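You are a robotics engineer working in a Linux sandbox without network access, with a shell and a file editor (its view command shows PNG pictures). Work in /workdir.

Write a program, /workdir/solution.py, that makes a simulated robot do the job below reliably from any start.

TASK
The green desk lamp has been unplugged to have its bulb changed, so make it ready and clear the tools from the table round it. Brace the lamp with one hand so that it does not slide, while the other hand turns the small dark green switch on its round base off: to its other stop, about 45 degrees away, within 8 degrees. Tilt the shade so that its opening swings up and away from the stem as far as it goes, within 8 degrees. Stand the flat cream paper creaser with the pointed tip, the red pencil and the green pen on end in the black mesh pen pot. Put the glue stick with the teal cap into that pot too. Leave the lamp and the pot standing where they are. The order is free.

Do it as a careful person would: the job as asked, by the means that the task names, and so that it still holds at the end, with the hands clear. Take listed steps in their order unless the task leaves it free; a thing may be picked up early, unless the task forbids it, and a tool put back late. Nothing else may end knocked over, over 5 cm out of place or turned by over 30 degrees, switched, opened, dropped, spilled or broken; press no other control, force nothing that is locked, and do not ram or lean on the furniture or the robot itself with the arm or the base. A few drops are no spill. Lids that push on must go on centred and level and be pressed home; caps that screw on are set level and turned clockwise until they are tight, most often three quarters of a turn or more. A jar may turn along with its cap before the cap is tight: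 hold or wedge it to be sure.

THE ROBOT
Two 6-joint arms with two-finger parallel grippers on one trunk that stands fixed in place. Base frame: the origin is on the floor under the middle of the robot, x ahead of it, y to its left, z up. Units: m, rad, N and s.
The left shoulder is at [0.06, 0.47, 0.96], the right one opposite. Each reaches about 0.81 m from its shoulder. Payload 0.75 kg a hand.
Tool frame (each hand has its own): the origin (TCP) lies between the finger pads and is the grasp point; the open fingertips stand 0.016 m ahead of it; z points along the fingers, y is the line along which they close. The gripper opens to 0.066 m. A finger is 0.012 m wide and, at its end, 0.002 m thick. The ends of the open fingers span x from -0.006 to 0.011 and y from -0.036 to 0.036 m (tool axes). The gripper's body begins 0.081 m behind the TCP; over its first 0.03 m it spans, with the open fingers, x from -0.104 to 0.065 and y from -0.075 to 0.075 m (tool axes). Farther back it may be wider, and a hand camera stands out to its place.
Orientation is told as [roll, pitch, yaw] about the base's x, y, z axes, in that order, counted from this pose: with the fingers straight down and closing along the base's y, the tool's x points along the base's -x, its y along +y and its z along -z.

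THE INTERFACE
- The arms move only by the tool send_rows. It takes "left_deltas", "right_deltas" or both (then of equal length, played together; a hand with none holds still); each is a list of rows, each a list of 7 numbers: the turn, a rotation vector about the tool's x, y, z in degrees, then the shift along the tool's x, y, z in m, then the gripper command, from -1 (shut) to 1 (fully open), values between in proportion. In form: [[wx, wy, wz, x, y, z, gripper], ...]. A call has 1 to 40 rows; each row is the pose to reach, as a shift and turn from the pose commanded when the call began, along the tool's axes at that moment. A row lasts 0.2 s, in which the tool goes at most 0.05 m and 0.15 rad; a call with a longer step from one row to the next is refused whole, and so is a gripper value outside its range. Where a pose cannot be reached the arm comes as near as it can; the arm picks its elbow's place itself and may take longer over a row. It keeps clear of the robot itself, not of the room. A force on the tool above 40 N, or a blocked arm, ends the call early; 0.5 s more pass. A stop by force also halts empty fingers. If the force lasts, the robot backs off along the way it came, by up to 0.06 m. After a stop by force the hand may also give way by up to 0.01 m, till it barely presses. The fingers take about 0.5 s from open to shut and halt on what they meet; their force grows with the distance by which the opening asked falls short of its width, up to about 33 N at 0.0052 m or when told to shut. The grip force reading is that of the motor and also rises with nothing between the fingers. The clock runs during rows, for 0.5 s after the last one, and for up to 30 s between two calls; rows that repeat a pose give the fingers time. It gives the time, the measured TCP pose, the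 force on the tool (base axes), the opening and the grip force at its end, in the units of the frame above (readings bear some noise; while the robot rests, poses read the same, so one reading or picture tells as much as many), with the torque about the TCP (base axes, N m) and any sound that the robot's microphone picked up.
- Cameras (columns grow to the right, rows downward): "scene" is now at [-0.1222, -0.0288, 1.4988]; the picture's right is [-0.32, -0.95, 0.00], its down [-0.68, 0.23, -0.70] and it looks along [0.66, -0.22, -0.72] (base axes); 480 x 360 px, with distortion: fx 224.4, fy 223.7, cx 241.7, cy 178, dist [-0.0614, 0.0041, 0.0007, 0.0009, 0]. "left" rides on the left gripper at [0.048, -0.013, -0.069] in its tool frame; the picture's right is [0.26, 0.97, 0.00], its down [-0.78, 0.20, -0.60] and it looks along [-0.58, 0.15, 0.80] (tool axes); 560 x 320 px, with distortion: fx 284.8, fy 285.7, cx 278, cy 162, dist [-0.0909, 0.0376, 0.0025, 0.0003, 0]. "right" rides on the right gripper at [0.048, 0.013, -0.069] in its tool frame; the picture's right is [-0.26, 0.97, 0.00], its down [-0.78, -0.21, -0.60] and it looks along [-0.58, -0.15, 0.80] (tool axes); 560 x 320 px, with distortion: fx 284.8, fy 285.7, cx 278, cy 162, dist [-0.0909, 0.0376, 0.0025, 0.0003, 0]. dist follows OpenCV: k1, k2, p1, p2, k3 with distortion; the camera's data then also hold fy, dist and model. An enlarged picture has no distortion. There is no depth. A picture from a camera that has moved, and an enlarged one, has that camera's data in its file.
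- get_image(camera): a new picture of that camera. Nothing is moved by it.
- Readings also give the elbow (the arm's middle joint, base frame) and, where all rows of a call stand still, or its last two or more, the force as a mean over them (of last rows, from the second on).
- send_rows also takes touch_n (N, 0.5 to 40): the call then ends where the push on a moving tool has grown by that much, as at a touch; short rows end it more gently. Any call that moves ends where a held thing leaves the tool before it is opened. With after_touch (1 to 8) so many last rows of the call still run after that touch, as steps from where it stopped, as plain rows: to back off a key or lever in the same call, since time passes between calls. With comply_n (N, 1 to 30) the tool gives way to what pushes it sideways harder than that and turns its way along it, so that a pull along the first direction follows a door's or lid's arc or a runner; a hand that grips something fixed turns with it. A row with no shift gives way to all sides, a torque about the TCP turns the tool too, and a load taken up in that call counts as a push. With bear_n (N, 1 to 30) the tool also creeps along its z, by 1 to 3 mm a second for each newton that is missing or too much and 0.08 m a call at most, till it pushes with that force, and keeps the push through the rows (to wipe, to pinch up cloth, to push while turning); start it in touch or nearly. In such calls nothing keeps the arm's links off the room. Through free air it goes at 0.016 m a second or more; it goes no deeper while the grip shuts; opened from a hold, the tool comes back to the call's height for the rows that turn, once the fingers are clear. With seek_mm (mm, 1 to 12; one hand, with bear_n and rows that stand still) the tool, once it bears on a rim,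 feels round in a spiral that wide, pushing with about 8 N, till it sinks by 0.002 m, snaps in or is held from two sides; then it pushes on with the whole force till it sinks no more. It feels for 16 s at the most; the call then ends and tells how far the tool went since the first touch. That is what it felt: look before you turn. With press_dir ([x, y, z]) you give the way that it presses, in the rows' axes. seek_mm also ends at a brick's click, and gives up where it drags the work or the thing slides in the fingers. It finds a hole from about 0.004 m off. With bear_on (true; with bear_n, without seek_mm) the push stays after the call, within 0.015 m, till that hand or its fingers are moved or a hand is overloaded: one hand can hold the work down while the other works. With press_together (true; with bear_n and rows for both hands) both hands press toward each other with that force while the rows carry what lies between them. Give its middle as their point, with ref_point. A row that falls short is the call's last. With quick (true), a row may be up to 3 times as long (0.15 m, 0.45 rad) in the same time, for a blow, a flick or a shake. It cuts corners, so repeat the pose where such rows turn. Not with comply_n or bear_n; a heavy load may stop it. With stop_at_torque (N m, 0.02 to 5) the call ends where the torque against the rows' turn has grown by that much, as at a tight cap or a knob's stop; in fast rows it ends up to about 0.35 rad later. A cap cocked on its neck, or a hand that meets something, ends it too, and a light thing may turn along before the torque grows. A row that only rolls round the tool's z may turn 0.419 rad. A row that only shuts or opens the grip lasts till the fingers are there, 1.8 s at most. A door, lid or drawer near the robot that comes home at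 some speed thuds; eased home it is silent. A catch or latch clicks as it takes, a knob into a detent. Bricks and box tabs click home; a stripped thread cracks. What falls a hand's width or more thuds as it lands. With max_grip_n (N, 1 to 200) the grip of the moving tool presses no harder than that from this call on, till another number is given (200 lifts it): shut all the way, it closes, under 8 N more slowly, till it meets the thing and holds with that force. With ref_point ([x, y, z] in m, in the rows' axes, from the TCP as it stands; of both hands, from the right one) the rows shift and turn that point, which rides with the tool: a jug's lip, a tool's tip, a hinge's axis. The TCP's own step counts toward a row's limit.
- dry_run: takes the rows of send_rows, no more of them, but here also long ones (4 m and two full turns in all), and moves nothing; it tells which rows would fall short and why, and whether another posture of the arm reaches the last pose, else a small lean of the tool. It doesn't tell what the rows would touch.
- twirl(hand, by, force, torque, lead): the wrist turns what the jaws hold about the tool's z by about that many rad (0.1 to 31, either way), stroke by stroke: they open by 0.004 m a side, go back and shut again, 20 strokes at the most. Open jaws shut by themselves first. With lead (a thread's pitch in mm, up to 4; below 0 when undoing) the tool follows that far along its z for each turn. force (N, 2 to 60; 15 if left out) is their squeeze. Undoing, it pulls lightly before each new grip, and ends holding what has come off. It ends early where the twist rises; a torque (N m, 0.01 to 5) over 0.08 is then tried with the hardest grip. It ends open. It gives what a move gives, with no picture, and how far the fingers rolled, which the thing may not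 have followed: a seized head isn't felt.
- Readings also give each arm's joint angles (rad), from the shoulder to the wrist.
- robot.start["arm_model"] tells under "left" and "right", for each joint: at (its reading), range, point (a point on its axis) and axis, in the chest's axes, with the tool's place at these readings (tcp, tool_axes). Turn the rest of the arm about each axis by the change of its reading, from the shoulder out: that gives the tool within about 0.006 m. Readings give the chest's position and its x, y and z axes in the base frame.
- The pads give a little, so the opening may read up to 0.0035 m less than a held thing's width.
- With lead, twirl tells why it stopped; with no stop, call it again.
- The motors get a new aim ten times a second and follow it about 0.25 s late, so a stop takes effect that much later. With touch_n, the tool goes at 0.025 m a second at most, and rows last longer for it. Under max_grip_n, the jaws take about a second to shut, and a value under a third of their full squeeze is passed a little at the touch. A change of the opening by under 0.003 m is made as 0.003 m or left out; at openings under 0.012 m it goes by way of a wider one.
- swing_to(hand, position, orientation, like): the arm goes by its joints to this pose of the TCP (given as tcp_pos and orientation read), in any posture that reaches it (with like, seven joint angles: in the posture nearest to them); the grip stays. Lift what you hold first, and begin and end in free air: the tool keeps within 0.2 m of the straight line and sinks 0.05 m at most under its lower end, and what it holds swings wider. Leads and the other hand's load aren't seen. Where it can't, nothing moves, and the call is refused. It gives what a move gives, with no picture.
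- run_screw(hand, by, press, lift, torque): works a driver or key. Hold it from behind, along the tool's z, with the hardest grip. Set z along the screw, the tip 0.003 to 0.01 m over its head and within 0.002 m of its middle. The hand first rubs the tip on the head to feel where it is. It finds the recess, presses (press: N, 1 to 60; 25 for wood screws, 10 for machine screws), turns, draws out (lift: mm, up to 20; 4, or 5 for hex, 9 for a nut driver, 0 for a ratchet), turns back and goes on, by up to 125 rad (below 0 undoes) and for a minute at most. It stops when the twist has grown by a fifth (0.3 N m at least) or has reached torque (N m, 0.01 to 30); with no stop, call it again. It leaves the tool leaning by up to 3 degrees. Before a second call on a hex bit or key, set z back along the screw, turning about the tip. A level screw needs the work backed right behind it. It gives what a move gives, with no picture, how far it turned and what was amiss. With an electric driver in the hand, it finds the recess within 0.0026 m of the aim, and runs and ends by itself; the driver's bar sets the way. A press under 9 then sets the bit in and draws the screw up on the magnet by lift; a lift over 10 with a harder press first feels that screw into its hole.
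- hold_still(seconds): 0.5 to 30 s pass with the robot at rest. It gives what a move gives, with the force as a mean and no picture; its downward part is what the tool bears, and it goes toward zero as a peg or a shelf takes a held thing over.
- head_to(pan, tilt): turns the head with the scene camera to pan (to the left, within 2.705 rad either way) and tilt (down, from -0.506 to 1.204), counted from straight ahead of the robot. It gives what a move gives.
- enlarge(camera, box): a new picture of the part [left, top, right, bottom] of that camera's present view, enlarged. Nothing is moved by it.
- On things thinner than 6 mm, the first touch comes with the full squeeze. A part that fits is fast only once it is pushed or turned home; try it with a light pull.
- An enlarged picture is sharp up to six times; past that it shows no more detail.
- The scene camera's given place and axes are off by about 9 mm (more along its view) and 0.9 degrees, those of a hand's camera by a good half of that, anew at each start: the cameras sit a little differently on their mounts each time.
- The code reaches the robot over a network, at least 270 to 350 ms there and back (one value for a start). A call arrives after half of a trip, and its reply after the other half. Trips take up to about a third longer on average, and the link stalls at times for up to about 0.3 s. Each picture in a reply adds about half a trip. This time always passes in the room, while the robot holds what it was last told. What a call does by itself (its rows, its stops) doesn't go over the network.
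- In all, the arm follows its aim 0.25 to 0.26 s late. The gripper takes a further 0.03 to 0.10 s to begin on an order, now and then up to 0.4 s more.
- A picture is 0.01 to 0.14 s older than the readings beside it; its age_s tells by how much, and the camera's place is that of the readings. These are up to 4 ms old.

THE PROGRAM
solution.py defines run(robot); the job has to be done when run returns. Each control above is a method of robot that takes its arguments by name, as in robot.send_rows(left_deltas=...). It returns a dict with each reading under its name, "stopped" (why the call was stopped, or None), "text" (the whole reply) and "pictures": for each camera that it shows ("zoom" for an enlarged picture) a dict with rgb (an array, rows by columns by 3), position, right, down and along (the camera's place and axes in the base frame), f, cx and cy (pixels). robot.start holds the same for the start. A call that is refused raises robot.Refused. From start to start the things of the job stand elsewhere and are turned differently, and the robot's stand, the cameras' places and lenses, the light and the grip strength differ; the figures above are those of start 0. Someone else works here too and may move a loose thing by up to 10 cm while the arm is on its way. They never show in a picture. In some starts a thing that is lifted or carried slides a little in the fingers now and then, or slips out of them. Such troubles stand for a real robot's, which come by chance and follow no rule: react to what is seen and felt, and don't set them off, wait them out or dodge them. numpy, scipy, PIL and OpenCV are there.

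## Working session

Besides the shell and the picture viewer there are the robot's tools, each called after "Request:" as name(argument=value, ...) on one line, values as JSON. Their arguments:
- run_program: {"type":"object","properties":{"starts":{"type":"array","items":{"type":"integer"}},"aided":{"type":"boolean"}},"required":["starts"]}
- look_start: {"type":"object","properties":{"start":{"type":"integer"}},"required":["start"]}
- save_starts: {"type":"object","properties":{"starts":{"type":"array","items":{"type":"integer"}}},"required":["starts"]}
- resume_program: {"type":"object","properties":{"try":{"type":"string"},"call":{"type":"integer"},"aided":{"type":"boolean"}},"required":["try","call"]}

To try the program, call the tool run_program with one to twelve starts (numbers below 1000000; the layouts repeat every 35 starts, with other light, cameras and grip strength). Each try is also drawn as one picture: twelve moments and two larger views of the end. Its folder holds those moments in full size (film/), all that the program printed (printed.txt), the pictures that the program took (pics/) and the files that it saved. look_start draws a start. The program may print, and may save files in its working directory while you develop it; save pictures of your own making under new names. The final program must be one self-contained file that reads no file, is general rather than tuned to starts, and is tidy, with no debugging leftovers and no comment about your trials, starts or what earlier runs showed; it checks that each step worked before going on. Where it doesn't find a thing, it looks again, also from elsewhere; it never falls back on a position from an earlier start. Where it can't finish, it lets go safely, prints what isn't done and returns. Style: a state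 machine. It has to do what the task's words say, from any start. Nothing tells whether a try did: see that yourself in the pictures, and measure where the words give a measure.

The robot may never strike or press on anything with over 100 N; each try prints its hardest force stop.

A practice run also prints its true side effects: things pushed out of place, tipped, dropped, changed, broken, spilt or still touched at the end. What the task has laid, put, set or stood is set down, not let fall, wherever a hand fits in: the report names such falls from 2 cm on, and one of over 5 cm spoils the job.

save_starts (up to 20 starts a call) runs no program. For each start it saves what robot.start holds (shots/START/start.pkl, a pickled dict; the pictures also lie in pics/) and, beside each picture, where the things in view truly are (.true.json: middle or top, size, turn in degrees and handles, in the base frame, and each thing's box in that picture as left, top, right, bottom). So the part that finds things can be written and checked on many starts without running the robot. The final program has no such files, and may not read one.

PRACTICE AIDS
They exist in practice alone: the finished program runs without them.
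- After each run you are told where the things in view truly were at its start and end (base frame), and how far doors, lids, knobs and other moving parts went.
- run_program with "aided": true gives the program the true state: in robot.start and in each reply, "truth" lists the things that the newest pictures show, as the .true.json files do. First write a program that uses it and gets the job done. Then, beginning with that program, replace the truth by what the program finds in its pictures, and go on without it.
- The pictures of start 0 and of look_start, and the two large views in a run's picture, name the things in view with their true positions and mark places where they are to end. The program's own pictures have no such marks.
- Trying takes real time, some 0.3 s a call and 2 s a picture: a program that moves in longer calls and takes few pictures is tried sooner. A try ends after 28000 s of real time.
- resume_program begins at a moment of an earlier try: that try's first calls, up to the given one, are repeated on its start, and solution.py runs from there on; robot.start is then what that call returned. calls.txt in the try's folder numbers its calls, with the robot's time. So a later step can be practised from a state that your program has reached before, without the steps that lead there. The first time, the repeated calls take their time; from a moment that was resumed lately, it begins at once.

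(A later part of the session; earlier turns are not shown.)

```bash
cd /workdir; cat src/70_job.py; cat dev/rec.py
```

```text
# ---------------------------------------------------------------- the job

class Job:
    """The state machine. Each state is a method that returns the next state, or None at the end."""

    ATTEMPTS, CLOSE_ENOUGH = 7, np.radians(5)

    def __init__(self, robot):
        self.rig = Rig(robot)
        self.desk = Desk(self.rig)
        self.lamp, self.pot, self.arms = self.desk.lamp, self.desk.pot, self.desk.arms
        self.tools = {tool.name: tool for tool in self.desk.tools}
        # The glue stick goes first: it stands near the lamp and is easily knocked over.
        self.attempts = dict.fromkeys(["glue stick", "switch", "shade", "pen", "paper creaser", "pencil"], 0)
        self.task, self.plan, self.grasp = None, None, None
        self.failed, self.setbacks = None, 0

    def run(self):
        state = self.calibrate
        while state:
            try:
                state = state()
            except Trouble as trouble:
                print(f"Setback in {state.__name__}: {trouble}.")
                self.failed, self.setbacks = state, self.setbacks + 1
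                state = self.recover if self.setbacks < 6 else self.give_up if self.setbacks == 6 else self.report

    @property
    def tool(self):
        return self.tools.get(self.task)

    def done(self, task):
        return self.tools[task].place == "pot" if task in self.tools else self.lamp.angles[task] < self.CLOSE_ENOUGH

    # Moves and looks that several states use

    def go(self, arm, q, space=None, speed=0.25):
        """Move through free air."""
        arm.follow((space or self.desk.space(arm)).route(arm.joints(), q), speed)

    def carry(self, q):
        arm = self.grasp.arm
        self.go(arm, q, self.desk.space(arm, None, self.tool, self.grasp.grip), 0.18)

    def withdraw(self, arm):
        """Let go, and take the hand away from what it worked on and out of the scene camera's view."""
        if arm.holds():
            arm.set_opening(arm.opening() + GOING)
        arm.back_off()
        if travel(arm.joints(), HOME) > 0.05:
            self.go(arm, HOME)

    def look(self, arm, target, distance, direction):
        self.go(arm, self.desk.plan_look(arm, np.array(target), distance, direction).q[0])
        if arm.opening() < MAX_OPENING - 0.01:
            arm.set_opening(MAX_OPENING)
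        if not self.rig.calibration.matches[arm.side]:
            self.rig.calibration.fit_fingertips(arm.side, self.rig.picture(arm.name))
        return self.rig.hand_look(arm)

    def look_round(self, find):
        """Look with the hands' cameras from one place after another, till find(views) succeeds."""
        for arm in self.arms:
            places = ((0.4, 0.35, 0.2), (0.4, 0.08, 0.0), (0.62, 0.15, 0.3))
            found = any(find([self.look(arm, (x, y * arm.side, TABLE), 0.36 if self.lamp.found else 0.58, (ahead, -0.4 * arm.side, -1))])
                        for x, y, ahead in places)
            self.withdraw(arm)
            if found:
                return True
        return False

    def pot_close_up(self):
        return self.rig.close_up([ring(self.pot.centre, 0.14), ring(self.pot.centre + 0.2 * UP, 0.08)])

    def shade_close_up(self):
        return self.rig.close_up(ring(self.lamp.part_frame("shade")[0] - 0.05 * UP, 0.15))

    def base_close_up(self):
        return self.rig.close_up(ring(self.lamp.frame()[0] + 0.02 * UP, 0.11))

    def locate(self, tool, table_views, pot_views=()):
        """Decide from the pictures whether a tool is on the table or in the pot. Tells whether it was seen."""
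        outside = tool.sight_on_table(table_views)
        plain = outside.clarity > 0.5 and outside.seen > 0.5 and length((outside.centre - self.pot.centre)[:2]) > Pot.RADIUS
        inside = None if plain and tool.place == "table" else tool.sight_in_pot(pot_views or table_views, self.pot)
        if plain and (inside is None or outside.clarity > inside.clarity + 0.2):
            tool.put("table", outside.centre, outside.axes)
        elif pot_views and inside.clarity > (0.2 if tool.place == "pot" else 0.3):
            tool.put("pot", inside.centre, inside.axes)
        else:
            tool.place = None
        return tool.place is not None

    def survey(self, hand_views=(), pot_view=None):
        """Find the lamp, the pot and the tools again, those in the pot only if there is a view into it."""
        table = self.desk.table = TableMap(self.rig.tiles([0.17, 0.72], [-0.5, 0.0, 0.5]))
        views, stood = [table, *hand_views], self.pot.centre
        if not (self.desk.clutter and self.lamp.track(views)):
            views_of_lamp = views + [self.rig.calibration.scene_view(self.rig.overview)]
            if not self.lamp.find(views_of_lamp) and not self.look_round(lambda more: self.lamp.find(more + views_of_lamp)):
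                raise Trouble("the lamp is not to be seen")
        if not self.pot.find([table]):
            self.pot.found = False
            if not self.pot.find([table]) and not self.look_round(self.pot.find):
                raise Trouble("the pot is not to be seen")
        self.lamp.measure("shade", [self.shade_close_up()], 0.005)
        pot_views = [self.pot_close_up(), pot_view] if pot_view else []
        for tool in self.desk.tools:
            if tool.place == "pot" and not pot_view:
                tool.centre = tool.centre + self.pot.centre - stood
            else:
                self.locate(tool, [table] + pot_views[1:] * (tool.place != "table"), pot_views)

    def survey_with_pot(self):
        arm = min(self.arms, key=lambda arm: length(shoulder(arm.side) - self.pot.centre))
        self.withdraw(self.desk.other(arm))
        view = self.look(arm, self.pot.centre + 0.08 * UP, 0.27, (0, -0.35 * arm.side, -1))
        self.withdraw(arm)
        self.survey(pot_view=view)

    def sight_lamp(self, arm, part):
        """Look at the lamp from close by. Gives the views, and by how much it seems shifted to that hand."""
        before = self.lamp.place.copy()
        hand = self.rig.hand_look(arm)
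        base = self.base_close_up()
        if not self.lamp.track([base] + [hand] * (part == "switch")) or length((self.lamp.place - before)[:2]) > 0.012:
            raise Trouble("the lamp has been moved")
        return [base, hand], self.lamp.offset(hand, 0.002 if part == "switch" else 0.005)

    def sight_grip(self, more_points=np.zeros((0, 3))):
        """See how the tool lies in the fingers now. Gives the scene camera's view."""
        arm, tool = self.grasp.arm, self.tool
        if not arm.holds():
            raise Trouble(f"the {tool.name} is no longer in the fingers")
        hand = self.rig.hand_look(arm).unmasked()
        tcp, axes = arm.pose()
        scene = self.rig.close_up(np.r_[ring(tcp + axes @ self.grasp.grip[0], 0.13), more_points])
        found = tool.sight_in_grip(scene, hand, tcp, axes, self.grasp.grip)
        if found.clarity > 0.25 and length(tool.balls(found.centre, found.axes) - tool.balls(*self.held_pose())).max() > 0.006:
            self.grasp.grip = relative(tcp, axes, found.centre, found.axes)
        return scene

    def held_pose(self):
        tcp, axes = self.grasp.arm.pose()
        return tcp + axes @ self.grasp.grip[0], axes @ self.grasp.grip[1]

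    def sight_grip_and_pot(self):
        scene = self.sight_grip(ring(self.pot.centre, 0.14))
        if not self.pot.find([scene]) and not self.pot.hidden(scene):
            raise Trouble("the pot is not to be seen")

    # States: getting ready and choosing

    def calibrate(self):
        for arm in self.arms:
            arm.follow([arm.joints(), HOME], free=False)
            arm.anchor()
        self.rig.map_table()
        self.survey()
        looks, base = [], self.lamp.frame()[0]
        for arm in self.arms:
            for target, direction in (((0.36, 0.32 * arm.side, TABLE), (0.15, 0, -1)),
                                      (base + (0, 0.07 * arm.side, 0), (-0.1, -0.8 * arm.side, -1)),
                                      (base + (-0.07, 0.05 * arm.side, 0), (0.7, -0.2 * arm.side, -1))):
                looks.append((self.look(arm, target, 0.3, direction), arm.side, arm.read_joints(), self.rig.calibration.play[arm.side]))
            self.withdraw(arm)
        if not all(self.rig.calibration.matches.values()):
            raise Trouble("a hand's pictures don't match the table")
        views = [View(view.picture, *self.rig.calibration.hand_pose(side, q, play=play), view.clear) for view, side, q, play in looks]
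        self.survey(views)
        known = self.lamp.cones() + self.pot.cones() + self.desk.tool_cones("table")
        self.desk.clutter = Clutter([self.desk.table] + views, known, self.lamp.frame()[0])
        self.desk.footholds = np.array([end for cone in known for end in cone[:2] if end[2] < TABLE + 0.015])
        return self.choose

    def review(self):
        for arm in self.arms:
            self.withdraw(arm)
        self.survey()
        return self.choose

    def choose(self):
        """Take the next task in order; one that keeps failing lets the others go first."""
        left = [task for task, count in self.attempts.items() if count < self.ATTEMPTS and not self.done(task)]
        if not left:
            return self.report
        self.task, self.setbacks = min(left, key=lambda task: self.attempts[task] // 3), 0
        self.attempts[self.task] += 1
        if self.tool is None:
            return self.brace
        return self.reach if self.tool.place else self.search

    def search(self):
        tool = self.tool
        self.survey_with_pot()
        if not tool.place and not self.look_round(partial(self.locate, tool)):
            self.attempts[self.task] += 2
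            raise Trouble(f"the {tool.name} is not to be seen")
        return self.reach if tool.place == "table" else self.choose

    # States: the lamp

    def brace(self):
        self.plan = self.desk.plan_braced_push(self.task)
        brace, planned = self.plan.brace, self.lamp.frame()[0]
        arm = brace.arm
        arm.set_opening(0.045)
        self.go(arm, brace.q[0])
        shift = self.sight_lamp(arm, "switch")[1] + self.lamp.frame()[0] - planned
        arm.way_out = [-HOVER * brace.axes[:, 2]]
        arm.line(brace.tcps[-1] + shift, brace.axes, settle=True)
        arm.set_opening(0.0)
        if not 0.005 < arm.opening() < 0.018:
            raise Trouble("the fingers missed the stem")
        return self.push

    def push(self):
        push, arm = self.plan.push, self.plan.push.arm
        arm.set_opening(0.0)
        self.go(arm, push.q[0])
        shift = self.sight_lamp(arm, self.task)[1]
        tcps = self.desk.push_path(self.task, push.axes[None], push.offsets[None], push.overlaps[None], 5)[0][0] + shift
        q = solve_line(arm.side, tcps, push.axes)[0]
        arm.way_out = [-HOVER * push.axes[:, 2]]
        arm.line(tcps[1], push.axes, settle=True)
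        arm.way_out.insert(0, 2.5 * PUSHES[self.task][1] * unit(tcps[2] - tcps[-1]))
        arm.press_along(np.r_[q[3:], q[-1:]])
        arm.back_off()
        return self.check_part

    def check_part(self):
        arm = self.plan.push.arm
        if self.task == "switch":
            self.lamp.measure("switch", self.sight_lamp(arm, "switch")[0], 0.002)
        else:
            self.lamp.measure("shade", [self.rig.hand_look(arm), self.shade_close_up()], 0.005)
        self.withdraw(arm)
        return self.review

    # States: the tools

    def reach(self):
        tool = self.tool
        self.grasp = self.desk.plan_grasp(tool)
        arm = self.grasp.arm
        arm.set_opening(tool.width + COMING)
        self.go(arm, self.grasp.q[0])
        hand = self.rig.hand_look(arm)
        found = tool.sight_nearby([hand, hand, self.rig.close_up(ring(tool.centre, 0.13))])
        if found.clarity < 0.45 or length(found.centre - tool.centre) > 0.015:
            raise Trouble(f"the {tool.name} is not where it was")
        tool.put("table", found.centre, found.axes)
        return self.take

    def take(self):
        tool, arm = self.tool, self.grasp.arm
        tcp, axes = hand_for(self.grasp.grip, tool.centre, tool.axes)
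        arm.way_out = [-HOVER * axes[:, 2]]
        arm.line(tcp - 0.008 * axes[:, 2] + 0.002 * UP, axes, settle=True)
        arm.line(tcp - 0.002 * UP * (tool.thickness < 0.012), axes, 0.03, free=False)
        arm.set_opening(0.0)
        if not tool.thickness - 0.005 < arm.opening() < tool.width + 0.004 or not arm.holds():
            raise Trouble(f"the fingers missed the {tool.name}")
        tool.place, arm.way_out = "hand", [0.06 * UP]
        arm.back_off()
        self.sight_grip()
        return self.put_down if self.grasp.takers else self.aim

    def aim(self):
        """Bring the tool over the pot, and keep correcting till both are seen where the plan has them."""
        tool, arm, near = self.tool, self.grasp.arm, None
        for _ in range(5):
            self.plan = best_of(self.desk.gentlest_insert(arm, tool, self.grasp.grip, finely=True, near=near),
                                f"there is no way into the pot with the {tool.name}")
            pot, grip, near = self.pot.centre, self.grasp.grip, self.plan.q[0]
            self.carry(near)
            self.sight_grip_and_pot()
            slid = length(tool.balls(*grip) - tool.balls(*self.grasp.grip)).max()
            if length(self.pot.centre - pot) < 0.008 and slid < 0.008:
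                foot = self.plan.axes.T @ (self.plan.feet - self.plan.tcps[3])
                moved = self.grasp.grip[0] + self.grasp.grip[1] @ grip[1].T @ (foot - grip[0]) - foot
                self.plan.tcps = self.plan.tcps + self.pot.centre - pot - self.plan.axes @ moved
                return self.insert
        raise Trouble(f"the {tool.name} doesn't stay over the pot")

    def insert(self):
        tool, arm, plan = self.tool, self.grasp.arm, self.plan
        arm.line(plan.tcps[0] - 0.01 * plan.upward, plan.axes, settle=True)
        arm.way_out = [plan.tcps[0] - plan.tcps[3]]
        arm.line(plan.tcps[3], plan.axes, 0.06, free=False)
        self.sight_grip_and_pot()
        tool.put("hand", *self.held_pose())
        foot = min(tool.ends(), key=lambda end: end[2])
        if length((foot - self.pot.centre)[:2]) > Pot.RADIUS - 0.002 or foot[2] > plan.feet[2] + 0.018:
            raise Trouble(f"the {tool.name} did not go down into the pot")
        return self.release

    def release(self):
        tool, arm, plan = self.tool, self.grasp.arm, self.plan
        tool.place = "pot"
        arm.way_out = [plan.tcps[5] - plan.tcps[4], 0.04 * UP]
        arm.set_opening(tool.width + GOING)
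        arm.back_off()
        return self.check_pot

    def check_pot(self):
        self.survey_with_pot()
        return self.choose

    def put_down(self):
        tool, arm, takers = self.tool, self.grasp.arm, self.grasp.takers
        self.grasp.takers = ()
        plan = best_of(self.desk.plan_put_down(arm, tool, self.grasp.grip, takers), f"there is no room to lay the {tool.name} down")
        self.carry(plan.q[-1])
        self.sight_grip()
        tcp, axes = hand_for(self.grasp.grip, plan.centre, plan.tool_axes)
        arm.line(tcp + 0.015 * UP, axes, settle=True)
        arm.way_out = [0.06 * UP]
        arm.line(tcp, axes, 0.03, free=False)
        tool.put("table", plan.centre, plan.tool_axes)
        arm.way_out = [-HOVER * axes[:, 2]]
        arm.set_opening(tool.width + GOING)
        return self.review

    # States: setbacks and the end

    def recover(self):
        """Set down what is held, come clear of everything and look afresh."""
        self.rig.call("hold_still", seconds=1.0)
        if self.tool and self.tool.place == "hand":
            if self.grasp.arm.holds():
                self.grasp.arm.back_off()
                return self.aim if self.failed == self.insert and self.setbacks < 3 else self.put_down
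            self.tool.place = None
        return self.review if self.desk.clutter else self.calibrate

    def give_up(self):
        for arm in self.arms:
            if self.tool and self.tool.place == "hand" and arm is self.grasp.arm:
                tcp, axes = arm.pose()
                lowest = (tcp + self.tool.balls(*self.grasp.grip)[:, :3] @ axes.T)[:, 2].min()
                arm.line(tcp - (lowest - TABLE - self.tool.thickness / 2) * UP, speed=0.04, free=False)
                self.tool.place, arm.way_out = None, [0.08 * UP]
            self.withdraw(arm)
        return self.report

    def report(self):
        undone = [f"the {task} is not {'in the pot' if task in self.tools else 'at its stop'}" for task in self.attempts if not self.done(task)]
        print("Not done: " + "; ".join(undone) + "." if undone else "The job is done.")


def run(robot):
    Job(robot).run()


# ---- development recorder
import pickle, time, traceback
LOG, TRUTH, NOTES, SNAP = [], {}, [], []
def note(*a):
    s = ' '.join(np.array2string(x, precision=3, suppress_small=True) if isinstance(x, np.ndarray) else (f'{x:.2f}' if isinstance(x, float) else str(x)) for x in a)
    NOTES.append('#%d ' % len(LOG) + s)
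def mm(v): return str(np.round(np.array(v) * 1000).astype(int).tolist()).replace(' ', '')
def tru(name):
    t = TRUTH.get(name.replace('paper creaser', 'bone folder').replace('switch', 'lamp switch').replace('shade', 'lamp shade'), {})
    return t['now'] if 'now' in t else f"T{mm(t['centre'])} y{t['yaw']:.0f} t{t['tilt']}" if t else ''
def wrapm(cls, name, after):
    f = getattr(cls, name)
    def g(self, *a, **k):
        r = f(self, *a, **k); after(self, r, *a, **k); return r
    g.__name__ = name; setattr(cls, name, g)
_call = Rig.call
def _logged(self, control, **kw):
    r = _call(self, control, **kw)
    for t in r.get('truth', []): TRUTH[t['name']] = t
    keep = dict(r)
    if 'pictures' in keep: keep['pictures'] = {c: dict(p, rgb=cv2.imencode('.png', p['rgb'])[1]) for c, p in keep['pictures'].items()}
    LOG.append(dict(control=control, kw=kw, reply=keep, state={k: v for k, v in self.state.items() if k not in ('pictures', 'text', 'truth')},
                    cal=(self.calibration.state.copy(), {k: v.copy() for k, v in self.calibration.play.items()})))
    for p in r.get('pictures', {}).values(): p['call'] = len(LOG)
    if r.get('stopped'): note('STOPPED', r['stopped'])
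    return r
Rig.call = _logged
_reg = Calibration.register
def _register(self, side, q, *a):
    b = forward(side, q + self.joint_errors(side, q))[0]; ok = _reg(self, side, q, *a)
    note('  look', side, ok, mm(forward(side, q + self.joint_errors(side, q))[0] - b)); return ok
Calibration.register = _register
wrapm(Arm, 'follow', lambda s, r, w, *a, **k: note('   ', s.name[0], mm(s.pose()[0]), 'miss', mm(s.pose()[0] - forward(s.side, np.array(w)[-1])[0]), 'F%.0f' % length(s.rig.state[s.name + '_ft_force']), 'n%d' % len(w)))
wrapm(Arm, 'set_opening', lambda s, r, o: note('   ', s.name[0], 'open', round(o, 3), s.opening()))
def vs(views): return [(v.picture.get('call'), v.position, v.axes, cv2.imencode('.png', v.clear)[1], None if 'call' in v.picture else dict(v.picture, rgb=cv2.imencode('.jpg', v.rgb)[1])) for v in views]
def seen(kind):
    def f(s, r, views, *a):
        if kind == 'grip': views, a = [views, a[0]], a[1:]
        if hasattr(r, 'centre'):
            note(' ', kind, s.name, 'c%.2f s%.2f' % (r.clarity, r.seen), mm(r.centre), r.axes[:, 0].round(2), mm(r.values * [1, 1, 1, .0573, .0573, 1, 1, 1]) if kind == 'grip' else mm(r.values * [1, 1, .0573]) if kind == 'near' else '', tru(s.name))
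            SNAP.append(dict(call=len(LOG), kind=kind, name=s.name, views=vs(views), found=vars(r), args=[getattr(x, 'centre', x) for x in a]))
    return f
for n, k in (('sight_on_table', 'table'), ('sight_nearby', 'near'), ('sight_in_grip', 'grip'), ('sight_in_pot', 'inpot')): wrapm(Tool, n, seen(k))
def _pot(s, r, views):
    note('  pot', r, mm(s.centre), np.array(evidence(views, s.OUTLINE, s.centre, np.eye(3))), tru('pen pot'))
    SNAP.append(dict(call=len(LOG), kind='pot', name='pot', views=vs(views), found=dict(centre=s.centre, axes=np.eye(3))))
wrapm(Pot, 'find', _pot)
def _meas(s, r, part, views, spread):
    note('  measure', part, r, float(np.degrees(s.angles[part])), tru(part))
    SNAP.append(dict(call=len(LOG), kind='part', name=part, views=vs(views), found=dict(zip(('centre', 'axes'), s.part_frame(part))), place=s.place))
wrapm(Lamp, 'measure', _meas)
wrapm(Lamp, 'track', lambda s, r, v: note('  lamp', r, mm(s.place[:2]), float(np.degrees(s.place[2]) + 90), tru('green desk lamp')))
wrapm(Lamp, 'offset', lambda s, r, *a: note('  offset', mm(r)))
def att(a, q):
    z = forward(a.side, q)[1][:, 2]; return f"{a.name[0]} az{np.degrees(bearing(z)):.0f} t{np.degrees(np.arccos(np.clip(-z[2], -1, 1))):.0f}"
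wrapm(Desk, 'plan_grasp', lambda s, r, t: note('  grasp', att(r.arm, r.q[2]), r.merit, 'relay' * bool(r.takers), mm(r.grip[0])))
wrapm(Desk, 'plan_braced_push', lambda s, r, p: note('  push', att(r.push.arm, r.push.q[2]), r.push.merit, r.push.offsets, 'brace', att(r.brace.arm, r.brace.q[2]), r.brace.merit, mm(r.brace.tcps[-1])))
wrapm(Desk, 'gentlest_insert', lambda s, r, arm, *a, **k: k and r and note('  insert', att(arm, r[0].q[3]), r[0].merit, mm(r[0].feet - s.pot.centre), r[0].upward))
def _state(name):
    f = getattr(Job, name)
    def g(self):
        note('==', name, self.task, 't%.0f' % self.rig.state['clock'], 'cpu%.0f' % time.process_time())
        try: return f(self)
        except Trouble as e: note('!!', e); raise
    g.__name__ = name; setattr(Job, name, g)
for n in 'calibrate review choose search brace push check_part reach take aim insert release check_pot put_down recover give_up report'.split(): _state(n)
def run(robot):
    job = Job(robot)
    try: job.run()
    finally:
        open('notes.txt', 'w').write('\n'.join(NOTES) + '\n')
        pickle.dump(dict(log=LOG, snap=SNAP, start=robot.start, cal=job.rig.calibration.__dict__, truth=TRUTH, overview=job.rig.overview,
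                         clutter=job.desk.clutter and np.argwhere(job.desk.clutter.taken)), open('log.pkl', 'wb'))
```

```bash
cd /workdir; cat dev/sub.py dev/fake.py dev/p1.py dev/p2.py dev/n.sh dev/snap.py dev/off.py; ls runs | tail -12
```

```text
def sub(f,a,b):
    f='/workdir/src/'+{'G':'10_geometry','V':'20_views','T':'30_things','S':'40_planning','A':'50_arm','P':'60_plans','J':'70_job','R':'../dev/rec'}[f]+'.py'
    s=open(f).read()
    if isinstance(a,tuple):
        i=s.index(a[0]); j=s.index(a[1],i+1); s=s[:i]+b+s[j:]
    else:
        assert s.count(a)==1,(f,a,s.count(a)); s=s.replace(a,b)
    open(f,'w').write(s)
from off import *
import truth as TR
def fake(s):
    T=TR.truth(s); robot=SimpleNamespace(start=TR.start(s)); rig=Rig(robot); rig.state=dict(rig.state)
    for h in SIDES: rig.state[h+'_joint angles']=list(np.insert(HOME,2,0))
    rig.table=TableMap([rig.calibration.scene_view(robot.start['pictures']['scene'])])
    d=Desk(rig); d.table=rig.table; L=T['green desk lamp']; d.lamp.place=np.r_[L['centre'][:2],np.radians(L['yaw']-90)]
    d.pot.centre=at_height(T['pen pot']['centre'],TABLE); d.clutter=SimpleNamespace(distance=lambda p:np.ones(p.shape[:-1]))
    for t in d.tools:
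        tt=T.get(t.name.replace('paper creaser','bone folder'))
        if tt is None: continue
        c,a=t.resting(np.array([[*tt['centre'][:2],np.radians(tt['yaw'])]]),t.stands); t.put('table',c[0],a[0])
    return d,T
def att(R): 
    z=R[:,2]; return f"az{np.degrees(bearing(z)):.0f} t{np.degrees(np.arccos(np.clip(-z[2],-1,1))):.0f}"
from fake import *
for s in map(int,sys.argv[1:]):
    d,T=fake(s); d.tools[0].centre=None; msg=f"{s} {d.lamp.place[:2]} yaw{T['green desk lamp']['yaw']:.0f}"
    for part in('switch','shade'):
        t=time.time()
        try: p=d.plan_braced_push(part); msg+=f" | {p.push.arm.name[0]} {p.push.merit:.1f} {att(p.push.axes)} br {p.brace.merit:.1f} {att(p.brace.axes)} tot {p.merit:.1f}"
        except Trouble as e: msg+=' | NONE'
        msg+=f' t{time.time()-t:.0f}'; d.lamp.angles[part]=0
    print(msg,flush=True)
from fake import *
for s in map(int,sys.argv[1:]):
    d,T=fake(s); msg=f"{s} pot{d.pot.centre[:2]}"
    for t in d.tools:
        if t.place is None: msg+=' | ?'; continue
        t0=time.time()
        try:
            g=d.plan_grasp(t); A=forward(g.arm.side,g.q[2])[1]; msg+=f" | {g.arm.name[0]}{'R' if g.takers else ''} {g.merit:.1f} {att(A)}"
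            if not g.takers:
                p=d.gentlest_insert(g.arm,t,g.grip,finely=True)[0]; msg+=f" >{p.merit:.1f} {att(p.axes)}"
                t.put('pot',p.tcps[3]+p.axes@g.grip[0],p.axes@g.grip[1])
            else: t.place=None
        except Trouble as e: msg+=' | NONE'; t.place=None
        msg+=f' {time.time()-t0:.0f}s'; d.lamp.angles['shade']=0
    print(msg,flush=True)
#!/bin/bash
# notes of run $1 between calls $2 and $3
awk -v a=$2 -v b=$3 '{n=substr($1,2)+0; if(n>=a&&n<=b)print}' /workdir/runs/$1/notes.txt | grep -v -e ' lamp True' -e 'measure shade' ${4:+-e "$4"} | sed 's/  */ /g' | cut -c1-150
from off import *
def pic(D,call):
    p=list(D['log'][call-1]['reply']['pictures'].values())[0]; return dict(p,rgb=cv2.imdecode(p['rgb'],1))
def views(D,s):
    return [View(pic(D,c) if c else dict(p,rgb=cv2.imdecode(p['rgb'],1)),pos,ax,cv2.imdecode(cl,0)) for c,pos,ax,cl,p in s['views']]
def truth_at(D,call,name):
    name=name.replace('paper creaser','bone folder').replace('pot','pen pot')
    for e in D['log'][call-1:max(call-4,0):-1]:
        for t in e['reply'].get('truth',[]):
            if t['name']==name: return t
TOOLS={t.name:t for t in the_tools()}
def outline_of(s): return Pot.OUTLINE if s['kind']=='pot' else Lamp.OUTLINES[s['name']] if s['kind']=='part' else TOOLS[s['name']].outline
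def tile(v,outline,c,a,size=.13,out=320,more=None):
    im=(255*(v.rgb[...,::-1]/255.)**.6).astype(np.uint8); im[v.clear==0]=im[v.clear==0]*[1,.8,.8]+[0,0,0]
    im=draw(v,outline,c,a,im)
    if more: im=draw(v,outline,*more,im,col=(255,255,0))
    if v.size[0]==560: return cv2.resize(im,(out,out*320//560),interpolation=cv2.INTER_AREA)
    return crop(im,v,c,size,out)
def show(items,size=.13,cols=4,out=320):
    ims=[]
    for r,call,kind,*name in items:
        D,cal=load(r); s=[s for s in D['snap'] if s['call']==call and s['kind']==kind and (not name or s['name']==name[0])][0]
        V=views(D,s); V=[v for k,v in enumerate(V) if k==0 or s['views'][k][0]!=s['views'][k-1][0]]
        for v in V[:2]:
            im=tile(v,outline_of(s),s['found']['centre'],s['found']['axes'],size,out); cv2.putText(im,f"{r[9:]} #{call}",(3,14),0,.5,(0,255,255),1); ims.append(im)
    mont(ims,'/workdir/v/a.png',cols)
import sys,glob,pickle,time; sys.path.insert(0,'/workdir')
from mont import mont
exec('\n'.join(open(f).read() for f in sorted(glob.glob('/workdir/src/[1-9]*.py'))))
np.set_printoptions(precision=3,suppress=True,linewidth=200)
def load(run):
    D=pickle.load(open(f'/workdir/runs/{run}/log.pkl','rb'))
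    cal=Calibration(); cal.__dict__.update(D['cal']); return D,cal
def rq(e,h): return np.delete(np.array(e['state'][h+'_joint angles']),2)
def hand_pics(D):
    for k,e in enumerate(D['log']):
        if e['control']=='get_image' and e['kw']['camera'] in SIDES: h=e['kw']['camera']; yield k,e,h,e['reply']['pictures'][h]
def recal(run,verbose=True):
    """replay calibration offline"""
    D,old=load(run); cal=Calibration(); cal.mount=old.mount
    T=TableMap([cal.scene_view(t) for t in D['tiles']]); done=set(); V=[]; prev=None; msg=[]
    for k,e,h,p in hand_pics(D):
        s=SIDES[h]; q=rq(e,h)
        if s not in done: cal.fit_fingertips(s,[p]); done.add(s)
        if prev is not None and np.abs(q-prev).max()<1e-3: continue
        prev=q
        clear=View(p,*cal.camera_in_tool(s)).hide(finger_solids(e['state'][h+'_opening'])).clear
        b=forward(s,q+cal.joint_errors(s,q))[0]
        ok=cal.register(s,q,p,clear,T,D['overview']); a=forward(s,q+cal.joint_errors(s,q))[0]
        msg.append(f"{h[0]}:{length(a-b)*1000:.1f}" if ok else h[0]+':FAIL'); V.append((s,q,p,clear,cal.play[s].copy(),ok))
    if verbose: print(run,' '.join(msg))
    return D,cal,[View(p,*cal.hand_pose(s,q,None,pl),c) for s,q,p,c,pl,ok in V]
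def cached():
    C=pickle.load(open('/workdir/dev/recal.pkl','rb'))
    for r,(c,V) in C.items():
        D,cal=load(r); cal.__dict__.update(c)
        yield r,D,cal,[View(*v) for v in V]
def truth0(D):
    T={t['name']:t for t in D['start']['truth']}
    for e in D['log'][:14]:
        for t in e['reply'].get('truth',[]): T.setdefault(t['name'],t)
    for k,t in D['truth'].items(): T.setdefault(k,t)
    return T
def draw(view,outline,origin,axes,im=None,col=(255,0,255),k=1):
    im=cv2.resize(view.rgb[...,::-1].copy(),None,fx=k,fy=k,interpolation=cv2.INTER_CUBIC) if im is None else im
    p,t,o=(outline[:,j:j+3]@axes.T for j in(0,3,6)); p=p+origin; r=unit(p-view.position)
    a=unit(np.cross(t,r)+o-r*(o*r).sum(-1,keepdims=True)+1e-9)
    for u in view.project(p+a*outline[:,9:10]): cv2.circle(im,tuple(np.round(((u+.5)*k-.5)*16).clip(-1e6,1e6).astype(int).tolist()),14,col,-1,cv2.LINE_AA,4)
    return im
def crop(im,view,p,size,out=240,k=1):
    u=(view.project(np.array(p))+.5)*k-.5; s=size*view.focal[0]*k/max((p-view.position)@view.axes[:,2],.01)
    return cv2.warpAffine(im,np.float32([[2*s/out,0,u[0]-s],[0,2*s/out,u[1]-s]]),(out,out),flags=cv2.INTER_LINEAR|cv2.WARP_INVERSE_MAP)
def zooms(D,cal): return [cal.scene_view(e['reply']['pictures']['zoom']) for e in D['log'] if e['control']=='enlarge']
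def drawlamp(v,L,k=1):
    im=draw(v,L.BODY,*L.frame(),k=k)
    for p in L.OUTLINES: draw(v,L.OUTLINES[p],*L.part_frame(p),im,k=k)
    return im
def showclutter(M,C):
    h=(C.taken*np.arange(1,C.taken.shape[2]+1)).max(2)*5; h=cv2.resize(h.astype(np.float32),M.rgb.shape[1::-1],interpolation=cv2.INTER_NEAREST)
    im=(M.rgb[...,::-1]*.6).astype(np.uint8); col=cv2.applyColorMap((h*1.5).clip(0,255).astype(np.uint8),cv2.COLORMAP_JET); im[h>0]=col[h>0]
    return im[::-1,::-1][60:660,100:-50]
010_start3
011_start0
011_start2
011_start3
012_start0
012_start1
012_start2
012_start3
012_start4
012_start5
012_start6
012_start7
```

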